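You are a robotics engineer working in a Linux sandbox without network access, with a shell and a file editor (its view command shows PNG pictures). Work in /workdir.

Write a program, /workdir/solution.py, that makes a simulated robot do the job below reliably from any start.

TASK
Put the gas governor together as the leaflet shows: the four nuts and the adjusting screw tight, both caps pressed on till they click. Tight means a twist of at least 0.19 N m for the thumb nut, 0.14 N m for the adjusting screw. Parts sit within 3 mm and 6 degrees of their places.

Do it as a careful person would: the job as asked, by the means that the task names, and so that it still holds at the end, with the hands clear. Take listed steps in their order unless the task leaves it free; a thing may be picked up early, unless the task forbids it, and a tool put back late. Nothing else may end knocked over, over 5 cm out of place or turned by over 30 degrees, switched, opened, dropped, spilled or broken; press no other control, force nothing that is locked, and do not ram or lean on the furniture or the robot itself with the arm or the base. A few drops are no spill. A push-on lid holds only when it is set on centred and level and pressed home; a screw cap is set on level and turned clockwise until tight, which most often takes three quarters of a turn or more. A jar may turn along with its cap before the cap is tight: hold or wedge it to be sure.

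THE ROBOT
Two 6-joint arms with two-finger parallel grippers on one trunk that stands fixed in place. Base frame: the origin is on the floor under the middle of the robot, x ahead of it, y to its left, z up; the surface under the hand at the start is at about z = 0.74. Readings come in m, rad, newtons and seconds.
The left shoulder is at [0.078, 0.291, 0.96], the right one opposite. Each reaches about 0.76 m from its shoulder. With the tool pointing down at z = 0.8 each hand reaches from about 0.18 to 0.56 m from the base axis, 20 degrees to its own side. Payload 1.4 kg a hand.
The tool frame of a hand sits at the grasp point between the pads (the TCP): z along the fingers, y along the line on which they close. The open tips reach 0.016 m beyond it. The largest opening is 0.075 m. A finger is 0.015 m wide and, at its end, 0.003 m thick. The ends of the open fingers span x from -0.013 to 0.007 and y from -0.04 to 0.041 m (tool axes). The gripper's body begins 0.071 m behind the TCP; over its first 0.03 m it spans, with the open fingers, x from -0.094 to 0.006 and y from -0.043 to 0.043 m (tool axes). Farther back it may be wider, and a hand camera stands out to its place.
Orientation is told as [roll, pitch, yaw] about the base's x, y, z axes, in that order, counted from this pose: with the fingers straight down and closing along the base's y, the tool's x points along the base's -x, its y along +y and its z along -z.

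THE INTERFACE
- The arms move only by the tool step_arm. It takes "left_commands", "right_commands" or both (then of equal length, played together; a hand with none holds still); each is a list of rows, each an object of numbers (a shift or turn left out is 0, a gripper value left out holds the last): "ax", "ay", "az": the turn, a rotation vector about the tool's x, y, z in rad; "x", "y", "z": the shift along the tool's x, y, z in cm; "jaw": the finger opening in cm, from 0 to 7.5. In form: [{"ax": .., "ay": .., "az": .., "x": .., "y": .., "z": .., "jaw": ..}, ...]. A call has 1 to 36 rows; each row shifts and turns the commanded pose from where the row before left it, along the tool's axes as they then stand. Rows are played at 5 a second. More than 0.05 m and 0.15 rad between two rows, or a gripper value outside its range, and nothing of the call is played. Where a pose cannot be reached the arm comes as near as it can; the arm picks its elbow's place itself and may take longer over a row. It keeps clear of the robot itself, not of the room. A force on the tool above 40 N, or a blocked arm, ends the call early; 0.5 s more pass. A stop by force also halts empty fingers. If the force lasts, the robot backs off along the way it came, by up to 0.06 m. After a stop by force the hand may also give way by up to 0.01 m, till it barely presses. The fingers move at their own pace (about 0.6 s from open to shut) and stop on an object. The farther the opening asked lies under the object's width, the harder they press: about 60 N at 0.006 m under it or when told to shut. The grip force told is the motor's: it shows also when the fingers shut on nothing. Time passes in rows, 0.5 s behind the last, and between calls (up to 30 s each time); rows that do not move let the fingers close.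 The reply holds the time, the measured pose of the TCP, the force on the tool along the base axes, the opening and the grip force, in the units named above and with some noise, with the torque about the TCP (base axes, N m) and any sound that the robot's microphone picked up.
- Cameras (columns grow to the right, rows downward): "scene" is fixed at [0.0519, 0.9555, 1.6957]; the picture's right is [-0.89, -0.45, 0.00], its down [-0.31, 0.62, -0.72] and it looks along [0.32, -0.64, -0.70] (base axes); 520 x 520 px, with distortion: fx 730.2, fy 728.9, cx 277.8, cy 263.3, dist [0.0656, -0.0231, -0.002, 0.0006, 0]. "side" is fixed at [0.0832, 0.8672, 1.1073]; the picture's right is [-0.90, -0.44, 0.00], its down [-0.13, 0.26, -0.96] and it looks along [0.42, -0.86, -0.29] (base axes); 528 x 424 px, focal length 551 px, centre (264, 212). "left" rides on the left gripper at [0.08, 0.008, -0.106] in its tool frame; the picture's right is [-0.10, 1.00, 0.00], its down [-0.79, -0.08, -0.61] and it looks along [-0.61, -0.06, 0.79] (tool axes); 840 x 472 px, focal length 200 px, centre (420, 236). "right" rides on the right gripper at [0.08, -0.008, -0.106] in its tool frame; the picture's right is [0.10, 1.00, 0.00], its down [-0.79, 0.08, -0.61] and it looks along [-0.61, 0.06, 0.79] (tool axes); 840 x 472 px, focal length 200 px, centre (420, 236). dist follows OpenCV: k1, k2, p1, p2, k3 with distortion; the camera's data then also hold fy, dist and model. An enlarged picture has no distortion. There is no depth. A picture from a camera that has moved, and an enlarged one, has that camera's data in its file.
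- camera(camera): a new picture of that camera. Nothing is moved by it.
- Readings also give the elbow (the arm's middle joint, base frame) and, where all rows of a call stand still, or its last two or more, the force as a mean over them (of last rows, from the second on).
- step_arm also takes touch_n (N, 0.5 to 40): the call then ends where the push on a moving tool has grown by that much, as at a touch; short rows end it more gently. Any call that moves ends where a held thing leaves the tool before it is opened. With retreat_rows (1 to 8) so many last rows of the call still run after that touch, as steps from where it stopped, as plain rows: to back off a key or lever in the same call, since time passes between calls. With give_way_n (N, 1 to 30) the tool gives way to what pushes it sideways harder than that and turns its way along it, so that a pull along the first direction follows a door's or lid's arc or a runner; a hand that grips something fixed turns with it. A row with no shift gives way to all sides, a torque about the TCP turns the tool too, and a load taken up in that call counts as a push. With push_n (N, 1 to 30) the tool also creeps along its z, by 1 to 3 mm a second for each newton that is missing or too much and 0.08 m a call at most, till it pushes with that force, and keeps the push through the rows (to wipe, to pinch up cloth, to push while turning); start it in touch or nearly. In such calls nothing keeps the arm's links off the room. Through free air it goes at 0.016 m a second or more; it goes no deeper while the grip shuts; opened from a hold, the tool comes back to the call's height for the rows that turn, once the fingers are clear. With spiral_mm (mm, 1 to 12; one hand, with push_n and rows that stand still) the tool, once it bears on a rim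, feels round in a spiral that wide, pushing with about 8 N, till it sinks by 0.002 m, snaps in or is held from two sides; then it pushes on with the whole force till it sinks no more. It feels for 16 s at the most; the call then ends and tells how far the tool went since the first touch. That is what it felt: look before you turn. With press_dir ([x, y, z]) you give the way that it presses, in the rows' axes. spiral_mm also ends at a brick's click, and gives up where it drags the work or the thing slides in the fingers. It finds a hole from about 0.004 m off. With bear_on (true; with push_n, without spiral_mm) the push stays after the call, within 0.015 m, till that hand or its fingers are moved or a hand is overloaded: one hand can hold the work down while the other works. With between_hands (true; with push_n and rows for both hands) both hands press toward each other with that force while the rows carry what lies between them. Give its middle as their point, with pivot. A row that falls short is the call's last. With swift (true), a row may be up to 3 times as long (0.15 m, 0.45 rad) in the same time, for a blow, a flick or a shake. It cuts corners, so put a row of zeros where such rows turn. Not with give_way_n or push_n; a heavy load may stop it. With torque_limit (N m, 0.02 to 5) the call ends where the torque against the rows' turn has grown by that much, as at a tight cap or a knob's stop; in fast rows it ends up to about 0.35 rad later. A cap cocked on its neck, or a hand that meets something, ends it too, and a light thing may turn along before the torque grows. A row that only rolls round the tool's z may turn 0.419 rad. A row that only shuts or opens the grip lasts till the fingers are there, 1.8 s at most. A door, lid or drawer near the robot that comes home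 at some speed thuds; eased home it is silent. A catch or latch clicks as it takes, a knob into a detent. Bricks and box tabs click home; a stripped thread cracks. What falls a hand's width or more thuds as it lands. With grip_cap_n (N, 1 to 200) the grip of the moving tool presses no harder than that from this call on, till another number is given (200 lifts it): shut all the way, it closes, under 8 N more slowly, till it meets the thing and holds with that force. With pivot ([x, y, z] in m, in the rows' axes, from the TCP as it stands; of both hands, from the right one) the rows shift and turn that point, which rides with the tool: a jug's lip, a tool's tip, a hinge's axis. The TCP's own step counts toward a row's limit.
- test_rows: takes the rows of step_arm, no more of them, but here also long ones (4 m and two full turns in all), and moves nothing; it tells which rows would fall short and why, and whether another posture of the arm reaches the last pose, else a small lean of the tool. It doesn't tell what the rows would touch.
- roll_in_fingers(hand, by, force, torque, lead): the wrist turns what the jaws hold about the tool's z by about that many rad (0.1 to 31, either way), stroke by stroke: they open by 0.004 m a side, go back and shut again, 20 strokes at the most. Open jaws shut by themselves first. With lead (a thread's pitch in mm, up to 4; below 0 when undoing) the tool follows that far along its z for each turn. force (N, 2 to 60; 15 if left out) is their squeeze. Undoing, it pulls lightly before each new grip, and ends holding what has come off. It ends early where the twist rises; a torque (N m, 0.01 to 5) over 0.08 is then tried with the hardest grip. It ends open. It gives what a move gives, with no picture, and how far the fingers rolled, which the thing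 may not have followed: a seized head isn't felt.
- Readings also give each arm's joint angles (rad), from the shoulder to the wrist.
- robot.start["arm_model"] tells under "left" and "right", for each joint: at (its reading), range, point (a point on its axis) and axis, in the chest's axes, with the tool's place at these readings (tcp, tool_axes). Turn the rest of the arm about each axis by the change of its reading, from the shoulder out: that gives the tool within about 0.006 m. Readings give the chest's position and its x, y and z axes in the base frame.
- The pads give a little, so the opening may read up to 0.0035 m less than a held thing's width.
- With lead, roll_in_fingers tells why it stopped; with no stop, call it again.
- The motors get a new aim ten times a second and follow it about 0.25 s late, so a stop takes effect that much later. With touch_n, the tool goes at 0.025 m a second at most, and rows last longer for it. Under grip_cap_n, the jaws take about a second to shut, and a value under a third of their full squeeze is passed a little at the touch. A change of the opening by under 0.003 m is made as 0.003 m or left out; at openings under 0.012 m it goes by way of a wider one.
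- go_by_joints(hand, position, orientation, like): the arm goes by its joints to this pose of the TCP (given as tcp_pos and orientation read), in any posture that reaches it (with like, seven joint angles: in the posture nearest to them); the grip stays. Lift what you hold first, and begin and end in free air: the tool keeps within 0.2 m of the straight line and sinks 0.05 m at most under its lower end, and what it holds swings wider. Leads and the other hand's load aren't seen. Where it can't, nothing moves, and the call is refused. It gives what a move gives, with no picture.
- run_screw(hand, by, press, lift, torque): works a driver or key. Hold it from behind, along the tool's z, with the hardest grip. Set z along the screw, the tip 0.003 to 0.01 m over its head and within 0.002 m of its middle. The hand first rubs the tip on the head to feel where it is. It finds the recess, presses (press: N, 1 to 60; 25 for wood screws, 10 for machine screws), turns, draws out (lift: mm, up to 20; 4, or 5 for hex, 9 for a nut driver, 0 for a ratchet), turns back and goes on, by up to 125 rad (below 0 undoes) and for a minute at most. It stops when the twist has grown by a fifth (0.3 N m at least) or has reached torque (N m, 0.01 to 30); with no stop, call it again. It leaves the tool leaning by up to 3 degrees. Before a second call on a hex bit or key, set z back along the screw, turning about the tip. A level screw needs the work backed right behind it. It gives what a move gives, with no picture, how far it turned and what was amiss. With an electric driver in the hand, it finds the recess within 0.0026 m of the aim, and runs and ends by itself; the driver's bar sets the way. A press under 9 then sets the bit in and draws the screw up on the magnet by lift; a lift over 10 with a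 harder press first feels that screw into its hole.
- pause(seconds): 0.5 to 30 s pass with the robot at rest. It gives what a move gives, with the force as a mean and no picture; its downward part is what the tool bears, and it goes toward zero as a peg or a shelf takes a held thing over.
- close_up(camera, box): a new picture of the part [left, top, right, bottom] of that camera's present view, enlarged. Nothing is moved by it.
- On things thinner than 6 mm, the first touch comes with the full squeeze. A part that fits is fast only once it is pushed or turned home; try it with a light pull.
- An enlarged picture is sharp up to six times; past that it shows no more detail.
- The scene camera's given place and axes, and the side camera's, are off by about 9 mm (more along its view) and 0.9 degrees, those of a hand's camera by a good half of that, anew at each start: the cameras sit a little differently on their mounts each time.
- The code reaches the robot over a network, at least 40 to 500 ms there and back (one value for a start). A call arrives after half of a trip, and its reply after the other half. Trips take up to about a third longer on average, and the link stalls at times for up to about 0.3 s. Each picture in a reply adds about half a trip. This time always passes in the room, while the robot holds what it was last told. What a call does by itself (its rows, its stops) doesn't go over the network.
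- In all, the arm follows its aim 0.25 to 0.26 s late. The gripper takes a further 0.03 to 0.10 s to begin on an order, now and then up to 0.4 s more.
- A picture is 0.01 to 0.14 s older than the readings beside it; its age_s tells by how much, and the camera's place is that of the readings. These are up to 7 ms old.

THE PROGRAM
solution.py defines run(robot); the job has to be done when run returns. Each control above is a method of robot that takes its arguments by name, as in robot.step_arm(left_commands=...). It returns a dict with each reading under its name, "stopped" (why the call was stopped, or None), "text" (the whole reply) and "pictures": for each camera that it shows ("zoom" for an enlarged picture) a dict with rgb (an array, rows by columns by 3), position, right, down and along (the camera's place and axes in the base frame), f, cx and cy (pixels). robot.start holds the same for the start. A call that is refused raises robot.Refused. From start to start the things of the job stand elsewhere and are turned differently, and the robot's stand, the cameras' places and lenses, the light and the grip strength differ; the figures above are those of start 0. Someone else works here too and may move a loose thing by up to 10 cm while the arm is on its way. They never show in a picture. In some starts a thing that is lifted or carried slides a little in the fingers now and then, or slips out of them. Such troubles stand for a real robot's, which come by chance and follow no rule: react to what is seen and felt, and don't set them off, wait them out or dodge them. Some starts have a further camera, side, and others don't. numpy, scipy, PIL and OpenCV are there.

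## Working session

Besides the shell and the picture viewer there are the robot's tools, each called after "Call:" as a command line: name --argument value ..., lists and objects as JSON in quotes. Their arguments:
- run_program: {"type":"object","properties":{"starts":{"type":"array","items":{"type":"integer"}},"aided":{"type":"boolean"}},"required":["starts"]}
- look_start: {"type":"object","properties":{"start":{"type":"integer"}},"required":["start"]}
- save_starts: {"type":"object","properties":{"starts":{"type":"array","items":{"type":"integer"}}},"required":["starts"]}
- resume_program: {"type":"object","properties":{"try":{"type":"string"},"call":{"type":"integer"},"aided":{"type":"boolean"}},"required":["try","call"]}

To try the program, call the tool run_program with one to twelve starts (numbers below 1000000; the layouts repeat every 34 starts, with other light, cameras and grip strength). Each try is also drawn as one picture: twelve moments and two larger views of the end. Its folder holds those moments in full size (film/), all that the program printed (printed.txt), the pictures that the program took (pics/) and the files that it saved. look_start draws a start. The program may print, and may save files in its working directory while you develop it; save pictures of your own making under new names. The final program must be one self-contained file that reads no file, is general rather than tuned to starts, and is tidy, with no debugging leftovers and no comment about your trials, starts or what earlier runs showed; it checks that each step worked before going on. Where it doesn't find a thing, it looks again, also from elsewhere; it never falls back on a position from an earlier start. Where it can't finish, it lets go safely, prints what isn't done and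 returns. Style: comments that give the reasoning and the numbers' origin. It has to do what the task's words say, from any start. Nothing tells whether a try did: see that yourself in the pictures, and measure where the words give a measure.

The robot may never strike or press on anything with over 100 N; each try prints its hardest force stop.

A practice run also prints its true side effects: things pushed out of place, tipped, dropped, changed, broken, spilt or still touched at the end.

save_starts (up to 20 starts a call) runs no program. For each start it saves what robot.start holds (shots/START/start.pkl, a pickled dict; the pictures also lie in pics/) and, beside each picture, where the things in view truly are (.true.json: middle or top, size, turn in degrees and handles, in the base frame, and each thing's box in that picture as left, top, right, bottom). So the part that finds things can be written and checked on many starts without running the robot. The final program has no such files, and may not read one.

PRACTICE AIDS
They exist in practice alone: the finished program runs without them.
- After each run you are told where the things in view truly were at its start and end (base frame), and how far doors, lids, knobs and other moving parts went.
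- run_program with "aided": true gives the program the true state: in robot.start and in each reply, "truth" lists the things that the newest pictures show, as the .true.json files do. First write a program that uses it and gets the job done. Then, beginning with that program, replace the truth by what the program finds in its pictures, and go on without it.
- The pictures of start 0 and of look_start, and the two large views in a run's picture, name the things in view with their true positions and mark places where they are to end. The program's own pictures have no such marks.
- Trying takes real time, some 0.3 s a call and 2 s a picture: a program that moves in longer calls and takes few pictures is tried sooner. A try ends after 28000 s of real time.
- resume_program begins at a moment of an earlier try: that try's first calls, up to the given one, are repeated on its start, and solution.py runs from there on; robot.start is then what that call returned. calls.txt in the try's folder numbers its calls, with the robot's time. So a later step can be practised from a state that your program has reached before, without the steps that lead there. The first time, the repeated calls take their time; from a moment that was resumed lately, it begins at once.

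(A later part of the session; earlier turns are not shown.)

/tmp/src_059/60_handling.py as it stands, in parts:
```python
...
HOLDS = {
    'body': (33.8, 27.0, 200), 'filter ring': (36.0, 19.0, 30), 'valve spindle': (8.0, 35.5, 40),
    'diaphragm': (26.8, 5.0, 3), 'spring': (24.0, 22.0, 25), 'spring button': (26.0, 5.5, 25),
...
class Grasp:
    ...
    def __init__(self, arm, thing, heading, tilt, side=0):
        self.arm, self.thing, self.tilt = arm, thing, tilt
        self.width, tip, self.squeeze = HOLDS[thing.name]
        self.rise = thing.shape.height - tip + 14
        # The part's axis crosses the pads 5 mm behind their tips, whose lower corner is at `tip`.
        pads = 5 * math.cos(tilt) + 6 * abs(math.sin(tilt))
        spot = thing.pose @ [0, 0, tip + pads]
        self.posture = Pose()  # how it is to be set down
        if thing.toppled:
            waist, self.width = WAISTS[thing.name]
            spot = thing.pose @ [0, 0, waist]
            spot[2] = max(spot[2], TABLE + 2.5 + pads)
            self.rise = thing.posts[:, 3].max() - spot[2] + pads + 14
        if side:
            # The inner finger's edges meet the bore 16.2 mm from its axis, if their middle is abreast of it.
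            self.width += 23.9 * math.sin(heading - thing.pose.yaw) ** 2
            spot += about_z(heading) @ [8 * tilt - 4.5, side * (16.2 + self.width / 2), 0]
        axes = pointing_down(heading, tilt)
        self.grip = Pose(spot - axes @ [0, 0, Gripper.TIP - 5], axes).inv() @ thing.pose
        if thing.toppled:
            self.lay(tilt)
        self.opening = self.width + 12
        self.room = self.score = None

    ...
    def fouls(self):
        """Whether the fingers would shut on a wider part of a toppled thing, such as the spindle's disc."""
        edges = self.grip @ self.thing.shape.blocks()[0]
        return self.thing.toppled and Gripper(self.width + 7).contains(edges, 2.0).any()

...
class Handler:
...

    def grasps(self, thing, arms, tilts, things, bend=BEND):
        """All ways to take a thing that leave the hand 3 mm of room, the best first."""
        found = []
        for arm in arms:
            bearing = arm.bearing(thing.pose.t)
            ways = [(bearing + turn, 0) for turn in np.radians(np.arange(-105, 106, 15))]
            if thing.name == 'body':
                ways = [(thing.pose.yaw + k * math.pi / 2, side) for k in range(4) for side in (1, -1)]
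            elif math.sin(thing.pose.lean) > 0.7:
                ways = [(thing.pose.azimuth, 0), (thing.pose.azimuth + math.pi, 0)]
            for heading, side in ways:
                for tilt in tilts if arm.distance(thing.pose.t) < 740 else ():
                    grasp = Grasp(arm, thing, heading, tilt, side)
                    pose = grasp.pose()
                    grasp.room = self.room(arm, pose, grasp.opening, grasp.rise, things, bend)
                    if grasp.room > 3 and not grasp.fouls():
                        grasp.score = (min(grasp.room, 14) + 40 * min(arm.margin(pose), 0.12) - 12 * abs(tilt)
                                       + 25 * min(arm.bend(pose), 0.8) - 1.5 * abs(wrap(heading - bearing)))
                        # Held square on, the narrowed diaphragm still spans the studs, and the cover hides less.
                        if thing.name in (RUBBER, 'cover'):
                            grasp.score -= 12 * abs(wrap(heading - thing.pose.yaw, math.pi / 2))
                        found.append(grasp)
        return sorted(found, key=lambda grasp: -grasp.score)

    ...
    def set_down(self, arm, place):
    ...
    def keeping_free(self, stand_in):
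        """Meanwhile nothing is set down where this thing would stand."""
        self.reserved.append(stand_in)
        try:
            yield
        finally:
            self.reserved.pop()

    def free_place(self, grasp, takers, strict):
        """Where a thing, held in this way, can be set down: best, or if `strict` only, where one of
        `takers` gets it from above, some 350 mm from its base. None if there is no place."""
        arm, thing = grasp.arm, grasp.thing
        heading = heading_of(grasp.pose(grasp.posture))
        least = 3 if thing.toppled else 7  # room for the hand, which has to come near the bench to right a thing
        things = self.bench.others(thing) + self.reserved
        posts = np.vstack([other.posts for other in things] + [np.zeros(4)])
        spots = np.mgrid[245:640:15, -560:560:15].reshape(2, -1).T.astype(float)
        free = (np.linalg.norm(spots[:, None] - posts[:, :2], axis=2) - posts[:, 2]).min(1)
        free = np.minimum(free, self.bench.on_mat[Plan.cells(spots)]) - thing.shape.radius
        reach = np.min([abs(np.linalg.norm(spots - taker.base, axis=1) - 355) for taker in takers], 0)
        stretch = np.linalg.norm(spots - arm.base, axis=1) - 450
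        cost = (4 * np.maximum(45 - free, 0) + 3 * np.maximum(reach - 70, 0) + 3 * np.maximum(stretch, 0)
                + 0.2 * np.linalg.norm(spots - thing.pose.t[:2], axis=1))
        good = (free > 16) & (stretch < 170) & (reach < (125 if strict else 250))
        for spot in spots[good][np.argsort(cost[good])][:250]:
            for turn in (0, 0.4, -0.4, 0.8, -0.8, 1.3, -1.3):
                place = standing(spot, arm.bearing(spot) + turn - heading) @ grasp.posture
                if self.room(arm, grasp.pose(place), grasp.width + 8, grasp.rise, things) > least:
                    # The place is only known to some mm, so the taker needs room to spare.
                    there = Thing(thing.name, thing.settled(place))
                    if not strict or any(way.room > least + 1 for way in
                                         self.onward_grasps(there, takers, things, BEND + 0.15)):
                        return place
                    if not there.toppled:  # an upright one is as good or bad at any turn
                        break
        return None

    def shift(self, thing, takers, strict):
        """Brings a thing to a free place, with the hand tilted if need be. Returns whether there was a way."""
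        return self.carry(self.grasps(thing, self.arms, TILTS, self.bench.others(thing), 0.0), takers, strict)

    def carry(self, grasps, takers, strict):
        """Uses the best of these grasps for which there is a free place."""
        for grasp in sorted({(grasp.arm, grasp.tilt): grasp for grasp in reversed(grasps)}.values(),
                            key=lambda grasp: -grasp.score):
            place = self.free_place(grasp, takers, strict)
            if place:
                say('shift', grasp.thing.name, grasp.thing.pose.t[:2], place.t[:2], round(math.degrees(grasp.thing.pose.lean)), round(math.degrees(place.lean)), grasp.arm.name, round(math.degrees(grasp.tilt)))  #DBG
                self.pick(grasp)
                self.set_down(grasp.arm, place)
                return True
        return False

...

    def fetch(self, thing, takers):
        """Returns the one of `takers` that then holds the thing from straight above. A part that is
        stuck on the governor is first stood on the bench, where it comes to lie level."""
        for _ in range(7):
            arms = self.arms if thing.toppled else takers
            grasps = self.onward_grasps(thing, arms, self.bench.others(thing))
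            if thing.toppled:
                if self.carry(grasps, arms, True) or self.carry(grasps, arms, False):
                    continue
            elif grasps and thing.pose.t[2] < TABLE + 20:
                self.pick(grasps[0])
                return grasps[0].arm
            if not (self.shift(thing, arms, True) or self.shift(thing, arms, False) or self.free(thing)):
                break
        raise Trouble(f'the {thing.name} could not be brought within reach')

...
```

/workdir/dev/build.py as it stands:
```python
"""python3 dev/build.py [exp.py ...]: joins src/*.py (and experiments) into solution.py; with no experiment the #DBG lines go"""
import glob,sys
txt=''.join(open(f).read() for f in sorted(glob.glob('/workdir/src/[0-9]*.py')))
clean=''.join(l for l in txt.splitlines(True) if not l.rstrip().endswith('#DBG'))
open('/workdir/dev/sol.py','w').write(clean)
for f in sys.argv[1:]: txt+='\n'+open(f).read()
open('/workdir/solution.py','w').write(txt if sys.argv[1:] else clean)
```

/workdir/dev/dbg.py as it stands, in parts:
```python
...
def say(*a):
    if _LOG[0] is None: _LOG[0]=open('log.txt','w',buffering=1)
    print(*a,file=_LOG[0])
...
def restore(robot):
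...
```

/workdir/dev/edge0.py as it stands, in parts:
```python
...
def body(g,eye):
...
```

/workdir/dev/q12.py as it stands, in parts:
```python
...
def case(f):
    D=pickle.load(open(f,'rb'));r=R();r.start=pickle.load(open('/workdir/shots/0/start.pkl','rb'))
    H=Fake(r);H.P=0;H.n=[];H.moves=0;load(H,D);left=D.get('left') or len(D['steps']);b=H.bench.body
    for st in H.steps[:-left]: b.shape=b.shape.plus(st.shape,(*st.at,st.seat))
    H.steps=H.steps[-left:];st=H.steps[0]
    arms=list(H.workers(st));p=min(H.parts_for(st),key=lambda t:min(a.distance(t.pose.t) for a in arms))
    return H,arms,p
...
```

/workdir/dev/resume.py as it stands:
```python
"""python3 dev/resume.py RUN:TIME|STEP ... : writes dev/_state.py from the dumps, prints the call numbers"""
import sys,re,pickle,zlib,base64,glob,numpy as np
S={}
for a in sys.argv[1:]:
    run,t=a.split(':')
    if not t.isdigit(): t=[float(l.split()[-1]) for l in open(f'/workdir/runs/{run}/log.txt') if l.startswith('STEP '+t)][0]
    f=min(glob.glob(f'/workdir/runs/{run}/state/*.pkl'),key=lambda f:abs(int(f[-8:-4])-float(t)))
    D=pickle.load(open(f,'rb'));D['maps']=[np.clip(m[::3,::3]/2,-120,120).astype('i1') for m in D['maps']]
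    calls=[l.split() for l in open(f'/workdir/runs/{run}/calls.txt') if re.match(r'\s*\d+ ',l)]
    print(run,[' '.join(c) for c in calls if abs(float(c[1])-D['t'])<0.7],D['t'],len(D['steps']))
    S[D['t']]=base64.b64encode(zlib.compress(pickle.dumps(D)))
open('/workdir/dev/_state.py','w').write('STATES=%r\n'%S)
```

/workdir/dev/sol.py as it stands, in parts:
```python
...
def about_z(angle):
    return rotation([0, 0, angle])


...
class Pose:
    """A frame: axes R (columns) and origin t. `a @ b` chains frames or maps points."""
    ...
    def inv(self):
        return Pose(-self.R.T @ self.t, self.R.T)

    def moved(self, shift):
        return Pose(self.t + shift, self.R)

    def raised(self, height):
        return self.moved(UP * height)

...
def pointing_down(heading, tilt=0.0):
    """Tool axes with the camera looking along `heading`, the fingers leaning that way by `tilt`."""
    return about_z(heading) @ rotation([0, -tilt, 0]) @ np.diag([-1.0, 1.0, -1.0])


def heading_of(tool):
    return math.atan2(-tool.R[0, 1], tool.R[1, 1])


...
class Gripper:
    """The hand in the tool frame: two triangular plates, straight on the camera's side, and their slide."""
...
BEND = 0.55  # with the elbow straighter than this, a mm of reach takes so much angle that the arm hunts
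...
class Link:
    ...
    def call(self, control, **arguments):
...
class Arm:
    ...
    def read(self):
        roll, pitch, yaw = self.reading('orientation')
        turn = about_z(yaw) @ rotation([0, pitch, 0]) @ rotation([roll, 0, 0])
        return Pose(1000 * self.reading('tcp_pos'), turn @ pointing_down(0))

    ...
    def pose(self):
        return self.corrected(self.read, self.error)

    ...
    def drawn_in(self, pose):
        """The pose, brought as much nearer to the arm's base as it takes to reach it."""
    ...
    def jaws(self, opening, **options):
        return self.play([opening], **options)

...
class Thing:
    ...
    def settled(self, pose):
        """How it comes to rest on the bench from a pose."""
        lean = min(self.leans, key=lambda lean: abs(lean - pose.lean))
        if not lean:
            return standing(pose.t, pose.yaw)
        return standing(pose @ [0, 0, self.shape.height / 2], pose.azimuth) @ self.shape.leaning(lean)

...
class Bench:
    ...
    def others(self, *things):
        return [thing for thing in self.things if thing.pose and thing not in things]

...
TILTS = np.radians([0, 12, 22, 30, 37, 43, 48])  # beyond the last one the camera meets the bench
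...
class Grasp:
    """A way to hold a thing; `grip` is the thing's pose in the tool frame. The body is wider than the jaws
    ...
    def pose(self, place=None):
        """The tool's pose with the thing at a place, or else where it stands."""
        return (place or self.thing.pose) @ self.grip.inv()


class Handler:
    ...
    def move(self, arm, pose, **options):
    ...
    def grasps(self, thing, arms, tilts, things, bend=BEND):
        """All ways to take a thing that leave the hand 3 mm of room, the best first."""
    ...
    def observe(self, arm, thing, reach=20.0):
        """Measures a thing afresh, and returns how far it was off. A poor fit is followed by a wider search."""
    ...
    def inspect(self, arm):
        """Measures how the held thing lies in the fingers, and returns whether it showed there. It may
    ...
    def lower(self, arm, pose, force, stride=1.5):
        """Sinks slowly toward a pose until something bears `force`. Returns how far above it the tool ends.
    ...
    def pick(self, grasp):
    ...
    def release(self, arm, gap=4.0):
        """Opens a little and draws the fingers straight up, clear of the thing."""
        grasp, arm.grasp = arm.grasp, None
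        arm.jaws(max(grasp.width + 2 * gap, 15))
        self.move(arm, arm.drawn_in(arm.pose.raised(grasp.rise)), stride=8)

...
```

View /workdir/runs/058_start104/pics/000_scene.png

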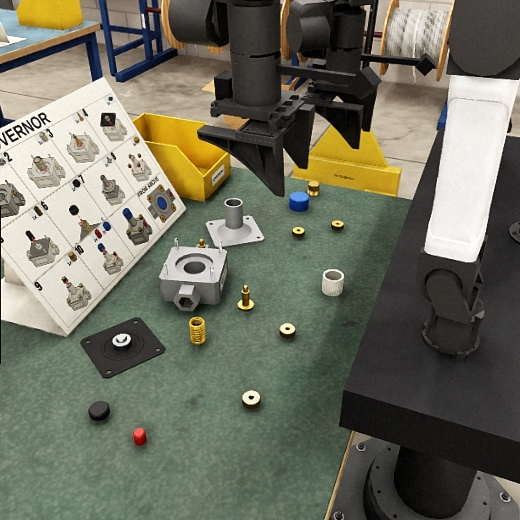

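```bash
cd /workdir; for r in 058_start114 048_start80 043_start46; do echo == $r; grep -n "" runs/$r/log.txt | awk '/site .* \[\]/{p=1} /STEP/{if(p)exit} p' | cut -d: -f2- | grep -v "surveyed\|examine" | cut -c1-150 | head -32; done
```

```text
== 058_start114
site [360.00  -8.00 740.00] 0 left 48 34 []
#39 observe body 0.72/470 [ 2.11 -2.81  0.68 -0.04]
#40 observe body 0.70/452 [ 0.62 -0.12  0.82  0.03]
t284 l lower p [626.05  15.98 786.64] F [-0.30  0.50  0.50] w45.8 g0 
t284 l lower p [625.21  16.00 783.16] F [-1.40  0.80  0.40] w45.8 g0 
t289 l shut p [625.19  16.12 783.01] F [-0.50  0.80  1.80] w33.8 g60 
#41 inspect body 0.63/344 [ 0.45  0.44  1.80  0.92 -1.31  0.56]
  STOP t293 stopped in row 8 (left hand): the held thing left the tool; the commanded pose is now the measured one
TROUBLE the body is not in the fingers 294.4
site [360.00  -8.00 740.00] 0 left 48 34 []
#43 observe body 0.72/463 [1.85 1.21 0.61 0.01]
#44 observe body 0.72/452 [-0.33 -0.84 -0.14 -0.08]
t363 l lower p [613.09  24.55 780.80] F [-4.20  1.90  1.00] w46.0 g0 
t367 l shut p [614.00  25.22 783.67] F [-3.60  0.50 -0.70] w33.5 g60 
#45 inspect body 0.62/345 [-0.79  0.04  1.14  0.51 -1.42  0.27]
  STOP t387 stopped in row 4 (left hand): the held thing left the tool; the commanded pose is now the measured one
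TROUBLE the body is not in the fingers 388.2
== 048_start80
site [360.00  -8.00 740.00] 0 left 48 34 []
#39 observe body 0.74/470 [ 2.98 -0.74  1.49]
#40 observe body 0.73/452 [ 0.19 -0.65  0.09]
t295 l lower p [625.57  14.91 787.31] F [ 2.30 -0.30  0.50] w46.0 g0 
t297 l lower p [624.68  17.88 781.29] F [ 4.10 -1.40 -1.90] w46.0 g0 
t301 l shut p [625.24  17.17 785.53] F [-2.60  1.90  1.10] w32.9 g60 
#41 inspect body 0.53/344 [ 0.92 -0.30  2.68  2.77 -1.24  0.40]
  STOP t308 stopped in row 7 (left hand): the held thing left the tool; the commanded pose is now the measured one
TROUBLE the body is not in the fingers 308.7
site [360.00  -8.00 740.00] 0 left 48 34 []
#43 observe body 0.75/468 [1.71 0.32 1.13]
#44 observe body 0.75/453 [ 0.08 -0.14  0.22]
t381 l lower p [618.53  28.28 784.28] F [-0.30 -0.40 -0.30] w46.0 g0 
t383 l shut p [618.94  27.46 784.28] F [0.30 0.90 2.30] w33.1 g60 
#45 inspect body 0.64/350 [-0.78  0.50  2.94  1.65 -1.59  1.10]
  STOP t387 stopped in row 6 (left hand): the held thing left the tool; the commanded pose is now the measured one
TROUBLE the body is not in the fingers 388.1
site [360.00  -8.00 740.00] 0 left 48 34 []
#47 observe body 0.73/468 [-0.15 -1.59  0.77]
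#48 observe body 0.72/453 [-0.86 -2.00  0.48]
t458 l lower p [610.29  37.34 785.03] F [ 1.50 -0.40  0.30] w46.0 g0 
t458 l lower p [606.49  37.89 781.02] F [-1.10  0.30 -0.90] w46.0 g0 
t464 l shut p [607.50  40.12 781.68] F [ 1.60 -0.60  1.50] w34.3 g60 
#49 inspect body 0.37/350 [ 1.59  3.24  1.01 -1.70 -0.67 -0.88]
#50 inspect body 0.61/380 [-2.10 -2.92  2.71  3.42 -5.30  1.15]
t495 l lower p [354.08 -42.76 784.56] F [-0.30 -0.20 -1.10] w33.6 g55 stopped in row 8 (left hand): the force on the tool changed 
t497 l lower p [354.56 -42.28 784.05] F [-2.30  1.90  1.60] w33.6 g55 stopped in row 4 (left hand): the force on the tool changed 
#51 observe body 0.75/481 [-0.27 -0.52  2.22]
== 043_start46
site [360.00  -8.00 740.00] 0 left 48 34 []
#39 observe body 0.73/468 [ 3.32 -0.51  1.68]
#40 observe body 0.71/459 [-0.48 -2.86  0.77]
t352 l lower p [625.74  14.70 788.35] F [ 0.50 -0.70  1.20] w45.9 g0 
t354 l lower p [624.73  14.40 784.55] F [-2.30  1.40 -0.50] w45.9 g0 
t360 l shut p [625.22  16.16 785.49] F [1.20 0.10 1.30] w33.2 g60 
#41 inspect body 0.62/366 [ 0.33  1.64  1.84  1.44 -1.66  1.01]
  STOP t366 stopped in row 6 (left hand): the held thing left the tool; the commanded pose is now the measured one
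TROUBLE the body is not in the fingers 367.8
site [360.00  -8.00 740.00] 0 left 48 34 []
#43 observe body 0.75/463 [2.39 1.88 1.48]
#44 observe body 0.71/455 [ 0.20 -0.11  0.11]
t456 l lower p [614.00  29.23 785.40] F [-0.10  0.00  1.30] w46.1 g0 
t458 l lower p [611.33  29.10 780.69] F [ 2.20 -0.20  0.10] w46.1 g0 
t460 l shut p [612.89  29.27 783.72] F [-0.90 -0.40 -1.20] w33.8 g60 
#45 inspect body 0.59/344 [-0.51  0.45  1.40  0.38 -1.46  0.05]
#46 inspect body 0.53/358 [-0.28  0.02  0.84  0.36 -0.83  0.02]
t489 l lower p [354.30 -41.91 785.43] F [-0.40 -1.00 -0.80] w33.3 g61 stopped in row 6 (left hand): the force on the tool changed 
t491 l lower p [354.19 -41.80 785.05] F [-1.40  1.80  2.50] w33.3 g60 stopped in row 5 (left hand): the force on the tool changed 
#47 observe body 0.73/472 [ 0.55 -0.20  2.35]
```

```bash
cd /workdir; for f in runs/04[238]_start*/log.txt runs/05[58]_start*/log.txt; do awk -v f=${f:5:12} '/^site .* \[\]/{s=$0; sub(/.*\] -?[0-9]+ (left|right)/,"",s); p=1; inspects=""} p&&/ shut /{match($0,/w[0-9.]+ g[0-9]+/); w=substr($0,RSTART,RLENGTH)} p&&/inspect body/{x=$0; sub(/.*\[/,"[",x); inspects=inspects " " x} p&&(/TROUBLE/||/STEP/){print f, s, w, ($1=="TROUBLE"?"DROP":"ok"), substr(inspects,1,80); p=0}' $f; done | sed 's/  */ /g' | sort -k2,2n | cut -c1-130
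```

```text
042_start0/l 0 34 [] w33.8 g60 ok [ 1.69 -0.20 0.77 0.59 1.12 -0.84] [ 0.35 -0.01 0.28 0.12 0.47 -0.02]
042_start2/l 0 58 [] w58.0 g50 ok [ 0.42 -0.51 -0.18 -0.16 0.49 0.47] [-0.03 -0.03 0.05 -0.02 0.01 0.00]
042_start6/l 0 58 [] w58.0 g54 ok [ 0.90 0.46 0.41 0.30 1.23 -0.79] [ 1.67 -0.01 0.58 0.21 1.81 -0.44]
042_start8/l 0 58 [] w57.4 g52 ok [ 1.76 0.62 0.62 -0.30 1.30 0.52] [ 0.04 -0.04 0.07 0.03 0.04 0.08]
043_start11/ 0 58 [] w58.2 g50 ok [ 0.55 0.72 0.01 -0.10 0.45 0.75] [ 0.02 -0.03 0.07 -0.02 0.02 0.00]
043_start13/ 0 58 [] w57.8 g56 ok [ 1.49 0.65 -0.03 0.02 1.66 0.68] [ 1.90 0.01 0.59 -0.25 2.16 0.48]
043_start18/ 0 34 [] w34.2 g50 ok [ 0.94 -0.12 0.46 0.48 1.24 -1.30] [ 1.95 -0.15 0.62 0.42 2.10 -0.56]
043_start19/ 0 34 [] w33.6 g51 ok [ 0.72 0.19 0.89 -0.38 0.57 0.46] [ 0.29 0.07 0.28 -0.20 0.29 0.07]
043_start9/l 0 34 [] w33.7 g53 ok [ 0.68 -0.09 0.82 -0.27 0.93 1.04] [ 0.10 0.11 0.05 -0.13 0.04 -0.04]
048_start68/ 0 34 [] w34.2 g60 ok [ 0.33 -0.81 -0.14 0.16 -0.06 0.07] [-0.07 -0.02 0.04 0.04 -0.03 0.12]
048_start70/ 0 58 [] w57.7 g50 ok [ 1.24 -0.02 0.47 -0.17 0.81 1.25] [ 0.56 -0.04 0.21 -0.07 0.73 0.08]
048_start71/ 0 34 [] w33.5 g58 ok [ 1.13 -0.42 0.95 -0.35 0.86 0.35] [-0.11 -0.05 0.08 -0.03 -0.06 -0.02]
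048_start74/ 0 58 [] w57.6 g54 ok [ 0.79 -0.17 0.42 0.54 0.77 -0.10] [ 0.22 -0.05 0.22 0.12 0.24 -0.10]
048_start77/ 0 34 [] w33.9 g52 ok [ 0.82 0.71 0.49 -0.56 0.75 0.13] [ 0.11 0.09 0.02 -0.17 0.09 0.05]
048_start83/ 0 34 [] w34.0 g54 ok [ 0.74 0.21 0.81 -0.20 0.69 1.20] [ 1.05 0.18 0.63 -0.47 1.26 0.16]
048_start84/ 0 34 [] w33.7 g53 ok [ 0.58 -1.01 -0.12 -0.09 1.57 1.02] [ 0.23 0.04 0.18 -0.12 0.30 0.06]
048_start84/ 0 34 [] w34.0 g53 DROP [ 2.60 0.27 0.62 -0.47 1.73 2.42]
055_start110 0 58 [] w57.7 g52 ok [ 1.78 0.15 0.34 -0.49 0.99 0.22] [ 0.23 0.00 0.16 -0.16 0.26 0.09]
055_start113 0 58 [] w57.5 g50 ok [ 2.27 0.06 1.26 -0.31 0.84 0.67] [ 0.14 -0.02 0.12 -0.03 0.19 0.04]
055_start115 0 58 [] w57.6 g56 DROP [ 1.01 -0.96 -0.38 -0.10 0.91 0.42]
055_start115 0 58 [] w58.0 g56 ok [ 0.85 0.12 0.22 -0.30 0.77 0.09] [ 3.45 -0.03 1.36 -0.50 3.95 1.10]
055_start71/ 0 34 [] w33.9 g58 ok [ 0.88 0.02 0.00 -0.32 0.59 0.20] [-0.00 -0.03 0.06 0.00 0.02 0.01]
055_start86/ 0 34 [] w33.5 g51 ok [ 1.68 0.35 0.79 0.50 0.89 -0.07] [ 0.11 -0.07 0.11 0.15 0.10 -0.07]
055_start87/ 0 34 [] w33.9 g52 ok [ 1.22 0.21 0.53 -0.54 0.56 -0.22] [ 0.04 0.01 0.07 -0.09 0.01 0.01]
058_start102 0 34 [] w33.6 g60 ok [ 0.65 -0.03 0.58 0.39 0.70 -0.23] [ 0.10 0.01 0.24 0.17 0.13 -0.11]
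058_start104 0 58 [] w57.8 g50 ok [ 0.79 0.26 0.77 -0.33 0.71 -0.20] [ 0.18 0.04 0.20 -0.16 0.22 0.05]
058_start108 0 58 [] w58.0 g54 ok [ 1.01 -0.48 0.61 0.37 2.09 -0.53] [ 1.33 -0.02 0.54 0.20 1.40 -0.38]
058_start111 0 34 [] w33.8 g53 ok [ 0.57 0.06 0.75 -0.45 0.68 0.12] [ 0.17 0.08 0.10 -0.14 0.19 0.06]
058_start117 0 34 [] w33.6 g54 ok [ 1.13 -0.00 -0.08 -0.24 0.93 0.34] [ 0.31 0.14 0.30 -0.33 0.32 0.06]
058_start120 0 34 [] w33.7 g50 ok [ 1.32 0.42 0.46 0.17 0.69 -0.93] [ 0.17 -0.06 0.15 0.17 0.19 -0.07]
058_start121 0 34 [] w33.6 g51 ok [ 0.63 0.10 0.16 -0.33 1.17 1.10] [ 0.21 0.03 0.13 -0.09 0.31 -0.04]
058_start139 0 34 [] w33.9 g59 ok [ 1.64 0.02 0.29 -0.35 0.71 0.66] [ 0.00 0.01 0.03 -0.06 0.01 -0.01]
043_start44/ 12 34 [] w33.2 g54 ok [ 1.04 0.25 0.02 -0.16 0.02 -1.27] [ 0.08 -0.28 0.45 0.47 -0.01 -0.07]
043_start51/ 12 34 [] w33.2 g53 ok [ 1.30 0.94 -0.17 0.24 -0.25 -0.78] [ 0.18 -0.31 0.44 0.55 0.00 -0.19]
048_start84/ 12 58 [] w57.0 g53 DROP [ 0.11 -0.36 -0.16 -0.35 -0.13 -1.32]
055_start112 12 34 [] w32.8 g54 ok [ 0.84 0.42 0.09 0.22 -0.07 -0.31] [ 0.16 -0.25 0.36 0.42 0.01 -0.16]
043_start51/ 22 34 [] w33.0 g53 DROP [-0.23 0.19 0.14 0.07 -0.54 -0.32]
055_start85/ 22 34 [] w32.8 g53 ok [ 0.26 0.69 0.30 -0.18 -0.34 -1.27] [ 0.23 -0.48 0.68 0.75 -0.03 -0.30]
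058_start119 22 34 [] w32.7 g53 ok [ 0.40 0.10 0.31 0.64 -0.61 -0.42] [ 0.24 -0.55 0.85 0.87 -0.10 -0.37]
042_start5/l 30 58 [] w56.7 g59 ok [ 0.42 0.77 0.51 0.33 -1.47 0.22] [-0.50 0.02 0.53 0.07 -0.84 0.02]
043_start16/ 30 58 [] w56.7 g53 ok [ 1.04 -0.57 0.20 -0.06 -0.88 0.06] [-0.06 -0.06 0.13 0.04 -0.06 0.08]
043_start48/ 30 34 [] w32.8 g54 ok [-0.28 -0.12 0.85 0.64 -1.74 0.23] [-0.64 -0.48 1.37 1.00 -1.46 -0.17]
048_start82/ 30 34 [] w33.0 g53 ok [-0.24 0.17 0.12 -0.08 -1.41 -0.27] [-0.62 -0.71 3.79 1.62 -3.31 -0.33]
055_start107 30 58 [] w56.6 g60 ok [-0.28 0.07 0.46 0.04 -1.47 -0.08] [-0.27 0.07 0.27 0.01 -0.25 -0.01]
055_start116 30 34 [] w33.0 g53 ok [ 0.22 -0.09 0.82 0.42 -1.57 -0.36] [-0.09 -0.09 0.16 0.16 -0.36 -0.05]
048_start84/ 37 58 [] w57.0 g53 DROP [ 0.29 -0.31 0.48 -0.04 -1.10 -0.03]
058_start118 37 58 [] w57.1 g54 ok [ 0.75 0.11 0.17 -0.02 -0.37 -0.03] [-0.19 -0.16 0.15 0.15 -0.12 0.16]
043_start46/ 48 34 [] w33.2 g60 DROP [ 0.33 1.64 1.84 1.44 -1.66 1.01]
043_start46/ 48 34 [] w33.8 g60 ok [-0.51 0.45 1.40 0.38 -1.46 0.05] [-0.28 0.02 0.84 0.36 -0.83 0.02]
048_start80/ 48 34 [] w32.9 g60 DROP [ 0.92 -0.30 2.68 2.77 -1.24 0.40]
048_start80/ 48 34 [] w33.1 g60 DROP [-0.78 0.50 2.94 1.65 -1.59 1.10]
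048_start80/ 48 34 [] w34.3 g60 ok [ 1.59 3.24 1.01 -1.70 -0.67 -0.88] [-2.10 -2.92 2.71 3.42 -5.30 1.15]
058_start114 48 34 [] w33.5 g60 DROP [-0.79 0.04 1.14 0.51 -1.42 0.27]
058_start114 48 34 [] w33.8 g60 DROP [ 0.45 0.44 1.80 0.92 -1.31 0.56]
```

```bash
cd /workdir; cat > dev/e19.py <<'EOF'
def span(tip,tilt):
    up=np.linspace(0,46,200);pads=5*math.cos(tilt)+6*abs(math.sin(tilt))
    P=np.vstack([np.c_[0*up+6,0*up,5-up],np.c_[-np.interp(up,*Gripper.BACK),0*up,5-up],np.c_[np.linspace(-6.5,6,30),np.zeros(30),np.full(30,5)]])@pointing_down(0,tilt).T
    x=P[P[:,2]+tip+pads<=38,0];return x.min(),x.max()
def deep(arm,body,heading,tilt,side,tip,off=0):
    g=Grasp(arm,body,heading,tilt,side);a,b=span(tip,tilt);chord=math.sqrt(19**2-((b-a)/2)**2)
    g.width+=16.2-chord;g.opening=g.width+12;g.rise+=27-tip
    pads=5*math.cos(tilt)+6*abs(math.sin(tilt))
    spot=body.pose@[0,0,tip+pads]+about_z(heading)@[off-(a+b)/2,side*(chord+g.width/2),0]
    axes=pointing_down(heading,tilt);g.grip=Pose(spot-axes@[0,0,11],axes).inv()@body.pose
    say('DEEP',tip,off,round(math.degrees(tilt)),'span %.1f %.1f chord %.1f width %.1f'%(a,b,chord,g.width))
    return g
def run(robot):
    H=restore(robot);b=H.bench.body
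    g0=[g for g in H.grasps(b,H.arms,TILTS,H.bench.others(b),0.0)]
    say([(g.arm.name[0],round(math.degrees(g.tilt)),round(g.width),round(math.degrees(heading_of(g.pose()))),round(g.score)) for g in g0])
    g0=[g for g in g0 if g.arm.name=='left'][0]
    rel=heading_of(g0.pose())-b.pose.yaw;side=np.sign((about_z(-heading_of(g0.pose()))@(g0.pose().t-b.pose.t))[1]);home=b.pose
    for tip,off in ((21,0),(27,0),(23,0),(19,0),(21,0),(27,0),(23,0)):
        try:
            g=deep(g0.arm,b,b.pose.yaw+rel,g0.tilt,side,tip,off);arm=g.arm
            H.pick(g)
            for k in range(3):
                H.move(arm,arm.pose.moved([-15,0,12]));H.move(arm,arm.pose.moved([15,0,-12]));H.link.call('pause',seconds=4);H.inspect(arm)
            H.lower(arm,g.pose(home).raised(-12),9)
            b.pose=b.settled(arm.pose@g.grip);H.bench.things.append(b);H.release(arm);H.observe(arm,b)
        except Trouble as t:
            say('TROUBLE',t)
            arm.jaws(50);H.move(arm,arm.drawn_in(arm.pose.raised(50)));b.pose=home;H.observe(arm,b,30)
EOF
python3 dev/resume.py 058_start114:265; python3 dev/build.py dev/_state.py dev/dbg.py dev/e19.py
```

```text
058_start114 ['187 265.9 s pause', '188 266.0 s close_up'] 265.9 13
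```

Call:
resume_program --try "058_start114" --call 188 --aided true

```text
start 114: the program ran to its end; ended at 620 s after 268 calls; force stops 0; side effects: none; picture: runs/060_start114/film.png
truly, at the start (base frame, m): governor body middle [0.656, 0.026, 0.775], turned -71.0 degrees; filter ring middle [0.474, 0.124, 0.756], turned 72.0 degrees; valve spindle middle [0.577, 0.228, 0.762], turned -171.0 degrees; diaphragm middle [0.341, 0.329, 0.75], turned -129.0 degrees; spring middle [0.338, 0.103, 0.759], turned -164.0 degrees; spring button middle [0.515, 0.297, 0.747], turned -172.0 degrees; governor cover middle [0.405, -0.046, 0.775], turned 111.0 degrees; thumb nut middle [0.45, 0.265, 0.746], turned -46.0 degrees; thumb nut middle [0.303, 0.037, 0.746], turned -55.0 degrees; thumb nut middle [0.484, -0.14, 0.746], turned -119.0 degrees; thumb nut middle [0.575, -0.071, 0.746], turned -49.0 degrees; adjusting screw middle [0.663, -0.168, 0.752], turned -19.0 degrees; dust cap middle [0.598, -0.145, 0.753], turned 148.0 degrees; test point cap middle [0.223, 0.21, 0.749], turned -58.0 degrees; swirl disc middle [0.053, 0.506, 0.791], turned -45.0 degrees; parts bin middle [0.41, 0.608, 0.8], turned -49.0 degrees
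truly, at the end (base frame, m): governor body middle [0.579, -0.014, 0.775], turned -77.0 degrees; filter ring middle [0.474, 0.124, 0.756], turned 72.0 degrees; valve spindle middle [0.577, 0.228, 0.762], turned -171.0 degrees; diaphragm middle [0.341, 0.329, 0.75], turned -129.0 degrees; spring middle [0.338, 0.103, 0.759], turned -164.0 degrees; spring button middle [0.515, 0.297, 0.747], turned -172.0 degrees; governor cover middle [0.593, -0.256, 0.775], turned 95.0 degrees; thumb nut middle [0.45, 0.265, 0.746], turned -46.0 degrees; thumb nut middle [0.262, 0.069, 0.746], turned -104.0 degrees; thumb nut middle [0.484, -0.14, 0.746], turned -119.0 degrees; thumb nut middle [0.551, -0.084, 0.746], turned -49.0 degrees; adjusting screw middle [0.663, -0.168, 0.752], turned -19.0 degrees; dust cap middle [0.598, -0.145, 0.753], turned 148.0 degrees; test point cap middle [0.223, 0.21, 0.749], turned -58.0 degrees; governor leaflet middle [0.697, 0.324, 0.873], turned -47.0 degrees; parts bin middle [0.976, 0.043, 0.8], turned -43.0 degrees
```

```bash
cd /workdir; cut -c1-200 runs/060_start114/log.txt | grep -v "observe\| lower "
```

```text
[('l', 48, 58, 18, 27), ('l', 43, 58, 18, 24), ('l', 48, 34, -72, 23), ('r', 48, 58, 18, 23)]
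DEEP 21 0 48 span -19.0 8.1 chord 13.3 width 60.6
t288 l shut p [640.24  62.85 777.21] F [-2.00  0.70  1.10] w60.1 g60 
#3 inspect body 0.66/317 [ 0.59 -0.82  0.97 -0.62 -0.94 -0.50]
#4 inspect body 0.69/330 [-0.80 -0.15  2.00 -0.62 -2.26 -0.19]
#5 inspect body 0.70/333 [-0.15 -0.01  0.30 -0.11 -0.41 -0.01]
#6 inspect body 0.69/332 [-0.05 -0.01  0.20 -0.05 -0.12 -0.01]
DEEP 27 0 48 span -12.5 8.1 chord 16.0 width 57.9
t338 l shut p [627.39  57.80 781.77] F [-0.70 -0.10  0.10] w58.2 g60 
#10 inspect body 0.67/340 [-0.17  0.12  0.37 -0.13 -1.45  0.35]
#11 inspect body 0.70/346 [-0.75  0.05  1.55 -0.55 -2.01 -0.09]
#12 inspect body 0.70/349 [-0.14 -0.01  0.16 -0.06 -0.31 -0.05]
#13 inspect body 0.70/348 [-0.01 -0.01  0.01 -0.01 -0.04 -0.02]
DEEP 23 0 48 span -16.8 8.1 chord 14.4 width 59.5
t388 l shut p [620.51  53.40 778.75] F [-2.00  1.50 -0.10] w59.5 g60 
#17 inspect body 0.70/325 [-1.08  0.50  1.55 -0.47 -1.56 -0.15]
#18 inspect body 0.40/329 [ 0.18 -0.23  0.66 -0.37  0.17  0.08]
#19 inspect body 0.40/330 [-0.05 -0.03  0.17 -0.06 -0.20 -0.09]
#20 inspect body 0.41/335 [-0.60 -0.19  1.02  0.22 -1.12 -0.08]
DEEP 19 0 48 span -21.3 8.1 chord 12.1 width 61.8
t440 l shut p [610.52  45.66 775.88] F [0.10 1.80 0.60] w61.4 g59 
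#24 inspect body 0.53/315 [-1.44 -1.39  3.59 -1.50 -2.91 -0.98]
#25 inspect body 0.62/319 [ 0.27 -0.18  0.21  0.00 -1.03  0.11]
#26 inspect body 0.71/319 [ 0.39  0.03 -0.40  0.05 -0.03  0.09]
#27 inspect body 0.71/319 [-0.00  0.02 -0.01 -0.04 -0.02 -0.03]
DEEP 21 0 48 span -19.0 8.1 chord 13.3 width 60.6
t490 l shut p [599.92  39.85 777.55] F [ 2.90 -1.80  1.60] w59.8 g60 
#31 inspect body 0.69/319 [ 0.13  0.06  1.17 -0.23 -1.41  0.12]
#32 inspect body 0.71/328 [-0.72 -0.08  1.88 -0.54 -2.22 -0.05]
#33 inspect body 0.71/329 [-0.26 -0.03  0.54 -0.15 -0.63 -0.05]
#34 inspect body 0.71/330 [-0.03 -0.03  0.10  0.04 -0.07  0.01]
DEEP 27 0 48 span -12.5 8.1 chord 16.0 width 57.9
t537 l shut p [583.52  34.62 784.14] F [-1.00  2.20 -0.70] w57.7 g60 
#38 inspect body 0.71/341 [-0.50 -0.24  1.22 -0.50 -1.72 -0.35]
#39 inspect body 0.68/362 [-0.93 -0.13  1.65 -0.02 -2.20 -0.10]
#40 inspect body 0.70/360 [-0.06 -0.06  0.10  0.03 -0.17  0.04]
#41 inspect body 0.71/360 [-0.04  0.01  0.06 -0.02 -0.05 -0.00]
DEEP 23 0 48 span -16.8 8.1 chord 14.4 width 59.5
t585 l shut p [572.87  30.96 779.77] F [ 2.70 -1.60  0.00] w59.3 g60 
#45 inspect body 0.38/327 [ 0.06 -0.59 -0.32 -2.21 -0.60 -1.45]
#46 inspect body 0.70/342 [-2.59  0.44  4.44  0.82 -3.92  1.02]
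#47 inspect body 0.70/341 [ 0.01 -0.04  0.06  0.07 -0.02  0.04]
#48 inspect body 0.70/341 [ 0.04 -0.00  0.01  0.01  0.07  0.03]
```

```bash
cd /workdir; sed -i "s/g0=\[g for g in g0 if g.arm.name=='left'\]\[0\]/g0=[g for g in g0 if g.arm.name=='left' and g.width<40][0]/; s/((21,0),(27,0),(23,0),(19,0),(21,0),(27,0),(23,0))/((21,0),(23,0),(19,0),(21,0),(27,0),(21,0))/; s/H.lower(arm,g.pose(home).raised(-12),9)/arm.settle(g.pose(home).raised(6),1.5);H.lower(arm,g.pose(home).raised(-12),9)/" dev/e19.py;  python3 dev/build.py dev/_state.py dev/dbg.py dev/e19.py
```

```text
(no output)
```

Call:
resume_program --try "058_start114" --call 188 --aided true

```text
start 114: the program ran to its end; ended at 603 s after 252 calls; force stops 0; side effects: none; picture: runs/061_start114/film.png
truly, at the start (base frame, m): governor body middle [0.656, 0.026, 0.775], turned -71.0 degrees; filter ring middle [0.474, 0.124, 0.756], turned 72.0 degrees; valve spindle middle [0.577, 0.228, 0.762], turned -171.0 degrees; diaphragm middle [0.341, 0.329, 0.75], turned -129.0 degrees; spring middle [0.338, 0.103, 0.759], turned -164.0 degrees; spring button middle [0.515, 0.297, 0.747], turned -172.0 degrees; governor cover middle [0.405, -0.046, 0.775], turned 111.0 degrees; thumb nut middle [0.45, 0.265, 0.746], turned -46.0 degrees; thumb nut middle [0.303, 0.037, 0.746], turned -55.0 degrees; thumb nut middle [0.484, -0.14, 0.746], turned -119.0 degrees; thumb nut middle [0.575, -0.071, 0.746], turned -49.0 degrees; adjusting screw middle [0.663, -0.168, 0.752], turned -19.0 degrees; dust cap middle [0.598, -0.145, 0.753], turned 148.0 degrees; test point cap middle [0.223, 0.21, 0.749], turned -58.0 degrees; swirl disc middle [0.053, 0.506, 0.791], turned -45.0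 degrees; parts bin middle [0.41, 0.608, 0.8], turned -49.0 degrees
truly, at the end (base frame, m): governor body middle [0.652, 0.031, 0.775], turned -71.0 degrees; filter ring middle [0.474, 0.124, 0.756], turned 72.0 degrees; valve spindle middle [0.577, 0.228, 0.762], turned -171.0 degrees; diaphragm middle [0.341, 0.329, 0.75], turned -129.0 degrees; spring middle [0.338, 0.103, 0.759], turned -164.0 degrees; spring button middle [0.515, 0.297, 0.747], turned -172.0 degrees; governor cover middle [0.593, -0.256, 0.775], turned 95.0 degrees; thumb nut middle [0.45, 0.265, 0.746], turned -46.0 degrees; thumb nut middle [0.262, 0.069, 0.746], turned -104.0 degrees; thumb nut middle [0.484, -0.14, 0.746], turned -119.0 degrees; thumb nut middle [0.575, -0.071, 0.746], turned -49.0 degrees; adjusting screw middle [0.663, -0.168, 0.752], turned -19.0 degrees; dust cap middle [0.598, -0.145, 0.753], turned 148.0 degrees; test point cap middle [0.223, 0.21, 0.749], turned -58.0 degrees; governor leaflet middle [0.697, 0.324, 0.873], turned -47.0 degrees; parts bin middle [0.976, 0.043, 0.8], turned -43.0 degrees
```

```bash
cd /workdir; cut -c1-200 runs/061_start114/log.txt | grep -v "observe\| lower "
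```

```text
[('l', 48, 58, 18, 27), ('l', 43, 58, 18, 24), ('l', 48, 34, -72, 23), ('r', 48, 58, 18, 23)]
DEEP 21 0 48 span -19.0 8.1 chord 13.3 width 36.7
t286 l shut p [627.62  13.99 776.32] F [ 1.70 -0.80  1.00] w36.4 g60 
#3 inspect body 0.39/334 [ 2.74  0.52  1.30  1.44  0.60 -0.59]
#4 inspect body 0.44/341 [-4.46  0.31  2.31 -0.42 -4.31  0.70]
#5 inspect body 0.55/347 [ 1.52  0.51 -1.43  0.14 -0.09  0.12]
#6 inspect body 0.62/340 [ 0.04  0.02  0.00 -0.06 -0.21 -0.02]
DEEP 23 0 48 span -16.8 8.1 chord 14.4 width 35.6
t343 l shut p [623.65  18.79 779.48] F [ 3.50 -1.60  0.50] w35.4 g60 
#10 inspect body 0.64/347 [-0.97 -0.03  1.90  0.89 -1.28  0.49]
#11 inspect body 0.66/353 [-0.85 -0.06  2.18  0.83 -2.52  0.06]
#12 inspect body 0.65/355 [-0.10 -0.01  0.26  0.01 -0.25  0.01]
#13 inspect body 0.65/355 [-0.06  0.02  0.10  0.01 -0.12 -0.02]
DEEP 19 0 48 span -21.3 8.1 chord 12.1 width 37.9
t397 l shut p [625.99  18.11 773.62] F [ 2.00 -0.80  2.10] w38.0 g60 
#17 inspect body 0.58/335 [ 2.59 -0.39  2.18  0.51  0.90 -0.04]
#18 inspect body 0.22/327 [2.37 0.49 2.19 0.41 0.03 0.49]
#19 inspect body 0.23/326 [ 2.10  0.53  2.31  0.36 -0.30  0.55]
#20 inspect body 0.23/328 [ 1.80  0.39  2.80  0.31 -0.15  0.40]
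DEEP 21 0 48 span -19.0 8.1 chord 13.3 width 36.7
t454 l shut p [630.11  21.98 779.26] F [-5.30  0.60  1.60] w35.1 g60 
#24 inspect body 0.63/346 [-0.44  0.81  2.81  1.74 -1.31  1.24]
#25 inspect body 0.66/355 [-0.72 -0.02  1.76  0.70 -2.03  0.05]
#26 inspect body 0.65/356 [-0.05 -0.00  0.13  0.01 -0.07 -0.04]
#27 inspect body 0.66/356 [-0.01 -0.02  0.09  0.01 -0.07 -0.05]
DEEP 27 0 48 span -12.5 8.1 chord 16.0 width 34.0
t508 l shut p [622.85  21.22 781.12] F [-1.60 -0.50 -0.40] w34.6 g60 
#31 inspect body 0.37/352 [-0.08  1.29  0.86 -1.46 -1.31 -1.85]
#32 inspect body 0.35/360 [-0.96 -0.78  2.19 -0.05 -2.00  0.18]
#33 inspect body 0.32/360 [-0.50 -0.47  2.38 -0.37 -1.70  0.30]
#34 inspect body 0.41/369 [-3.70 -2.73  3.99  2.01 -3.40  1.79]
DEEP 21 0 48 span -19.0 8.1 chord 13.3 width 36.7
t568 l shut p [624.05  22.58 780.23] F [ 0.80 -0.80  3.20] w35.1 g60 
#38 inspect body 0.64/345 [-0.83  0.90  3.42  1.88 -1.35  1.39]
#39 inspect body 0.64/357 [-0.81 -0.03  1.97  0.78 -2.23  0.01]
#40 inspect body 0.64/358 [-0.10  0.04  0.18 -0.05 -0.17  0.02]
#41 inspect body 0.64/356 [-0.00  0.04  0.09 -0.11 -0.02 -0.04]
```

```bash
cd /workdir/dev; python3 - <<'EOF'
from sol import *
exec(open('e19.py').read().split('def deep')[0])
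for t in TILTS:
    a,b=span(22,t);print(round(math.degrees(t)),'%.1f %.1f  centre %.1f chord %.1f'%(a,b,-(a+b)/2,math.sqrt(361-((b-a)/2)**2)), 'fit %.1f'%(13.4*t-6.3))
EOF
```

```text
0 -6.0 18.6  centre -6.3 chord 14.5 fit -6.3
12 -8.2 13.7  centre -2.7 chord 15.5 fit -3.5
22 -10.1 10.9  centre -0.4 chord 15.8 fit -1.2
30 -11.8 9.3  centre 1.3 chord 15.8 fit 0.7
37 -13.7 8.2  centre 2.8 chord 15.5 fit 2.4
43 -15.8 8.2  centre 3.8 chord 14.7 fit 3.8
48 -18.0 8.1  centre 5.0 chord 13.8 fit 4.9
```

```bash
cd /workdir; python3 - <<'EOF'
p='src/60_handling.py';s=open(p).read()
def rep(a,b):
    global s
    assert s.count(a)==1,a
    s=s.replace(a,b)
rep("'body': (33.8, 27.0, 200)","'body': (35.2, 22.0, 200)")
rep("""            # The inner finger's edges meet the bore 16.2 mm from its axis, if their middle is abreast of it.
""","""            # The inner finger's edges meet the bore's rim 14.8 mm from its axis, if their middle is abreast of it.
""")
rep("[8 * tilt - 4.5, side * (16.2 + self.width / 2), 0]","[13.4 * tilt - 6, side * (14.8 + self.width / 2), 0]")
rep('''    def grasps(self, thing, arms, tilts, things, bend=BEND):
        """All ways to take a thing that leave the hand 3 mm of room, the best first."""
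        found = []
        for arm in arms:
            bearing = arm.bearing(thing.pose.t)
            ways = [(bearing + turn, 0) for turn in np.radians(np.arange(-105, 106, 15))]
''','''    def grasps(self, thing, arms, tilts, things, bend=BEND, tight=False):
        """All ways to take a thing that leave the hand 3 mm of room, the best first. In a `tight` spot 2 mm
        have to do, the jaws open less, more headings are tried, and the hand may also lean back."""
        found, turns = [], np.arange(-105, 106, 15)
        if tight:
            tilts, turns = np.r_[tilts, -TILTS[1:4]], np.arange(-126, 127, 6)
        for arm in arms:
            bearing = arm.bearing(thing.pose.t)
            ways = [(bearing + turn, 0) for turn in np.radians(turns)]
''')
rep("""                    pose = grasp.pose()
""","""                    grasp.opening -= 5 * tight
                    pose = grasp.pose()
""")
rep("if grasp.room > 3 and not grasp.fouls():","if grasp.room > 3 - tight and not grasp.fouls():")
rep('''    def free_place(self, grasp, takers, strict):
''','''    def free_place(self, grasp, takers, strict, ignored=()):
''')
rep("things = self.bench.others(thing) + self.reserved","things = self.bench.others(thing, *ignored) + self.reserved")
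i=s.index("    def carry(self");j=s.index("    def fetch(self")
s=s[:i]+'''    def places(self, grasps, takers, strict, ignored=()):
        """Yields the best of these grasps for each arm and tilt, with a free place, if there is one."""
        best = {(grasp.arm, grasp.tilt): grasp for grasp in reversed(grasps)}
        for grasp in sorted(best.values(), key=lambda grasp: -grasp.score):
            place = self.free_place(grasp, takers, strict, ignored)
            if place:
                yield grasp, place

    def carry(self, grasps, takers, strict):
        """Moves a thing by one of these grasps, unless it would end much as it is. Returns whether it did."""
        for grasp, place in self.places(grasps, takers, strict):
            change = grasp.thing.pose.inv() @ place
            if strict or np.linalg.norm(change.t) > 30 or change.lean > 0.5:
                say('shift', grasp.thing.name, grasp.thing.pose.t[:2], place.t[:2], round(math.degrees(grasp.thing.pose.lean)), round(math.degrees(place.lean)), grasp.arm.name, round(math.degrees(grasp.tilt)))  #DBG
                self.pick(grasp)
                self.set_down(grasp.arm, place)
                return True
        return False

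    def loose_near(self, thing, place):
        """The other loose parts within a hand's length of a place, the nearest first."""
        gaps = {other: np.linalg.norm(other.pose.t - place.t) - other.shape.radius
                for other in self.bench.others(thing, self.bench.body)}
        return [other for other in sorted(gaps, key=gaps.get) if gaps[other] < 160]

    def free(self, thing, tight=False):
        """Moves a neighbour that keeps the hands from a thing. Returns whether there was one."""
        with self.keeping_free(Thing('cover', thing.pose)):
            return any(self.grasps(thing, self.arms, TILTS, self.bench.others(thing, other), 0.0, tight)
                       and self.shift(other, self.arms, False) for other in self.loose_near(thing, thing.pose))

    def make_room(self, thing, grasps, takers):
        """Moves a part away from where a thing could be handed over. Returns whether there was one."""
        for _, place in self.places(grasps, takers, True, self.bench.others(self.bench.body)):
            with self.keeping_free(Thing('body', place)):
                return any(self.shift(other, self.arms, False) for other in self.loose_near(thing, place))
        return False

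    def bring(self, thing, takers):
        """Makes one move toward having a thing where `takers` get it. Returns whether there was any."""
        for tight in (False, True):
            grasps = self.grasps(thing, self.arms, TILTS, self.bench.others(thing), 0.0, tight)
            if (self.carry(grasps, takers, True) or self.carry(grasps, takers, False)
                    or self.make_room(thing, grasps, takers) or self.free(thing, tight)):
                return True
        return False

'''+s[j:]
rep("if not (self.shift(thing, arms, True) or self.shift(thing, arms, False) or self.free(thing)):","if not self.bring(thing, arms):")
open(p,'w').write(s)
EOF
python3 dev/build.py dev/dbg.py dev/main.py; cd dev; cat > q13.py <<'EOF'
from q12 import *
for f in sorted(glob.glob('/workdir/cases/*'+(sys.argv[1] if sys.argv[1:] else '')+'*.pkl')):
    H,arms,p=case(f);t0=time.time();globals()['rng']=None
    import q11;q11.rng=np.random.default_rng(0)
    for k in range(2):
        try: H.fetch(p,arms);r='ok';break
        except Trouble as t: r='BAD'
    print(f[15:-4],p.name,r,' '.join(H.n)[-150:],round(time.time()-t0),flush=True)
EOF
python3 q13.py
```

```text
case_0_5_5 thumb nut ok thuL48>469,265 thuL 0
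case_11_2_2 test point cap ok tesR-12>409,-109 tesR 4
case_12_5_7 thumb nut BAD  7
case_13_5_1 dust cap ok dusR-30>364,10 dusL 0
case_14_3_5 thumb nut BAD  0
case_14_4_6 thumb nut BAD  0
case_1_1_4 thumb nut BAD  1
case_3_1_3 adjusting screw BAD  2
case_3_4_7 thumb nut BAD  7
case_3_5_9 spring button BAD  2
case_4_5_5 thumb nut ok thuL48>469,400 thuL 0
case_6_3_4 thumb nut BAD  1
real_104 filter ring ok filR>319,-169 filR 3
real_114 diaphragm ok diaL>439,70 thuL>350,176 sprL>453,189 diaL>274,83 diaR 3
```

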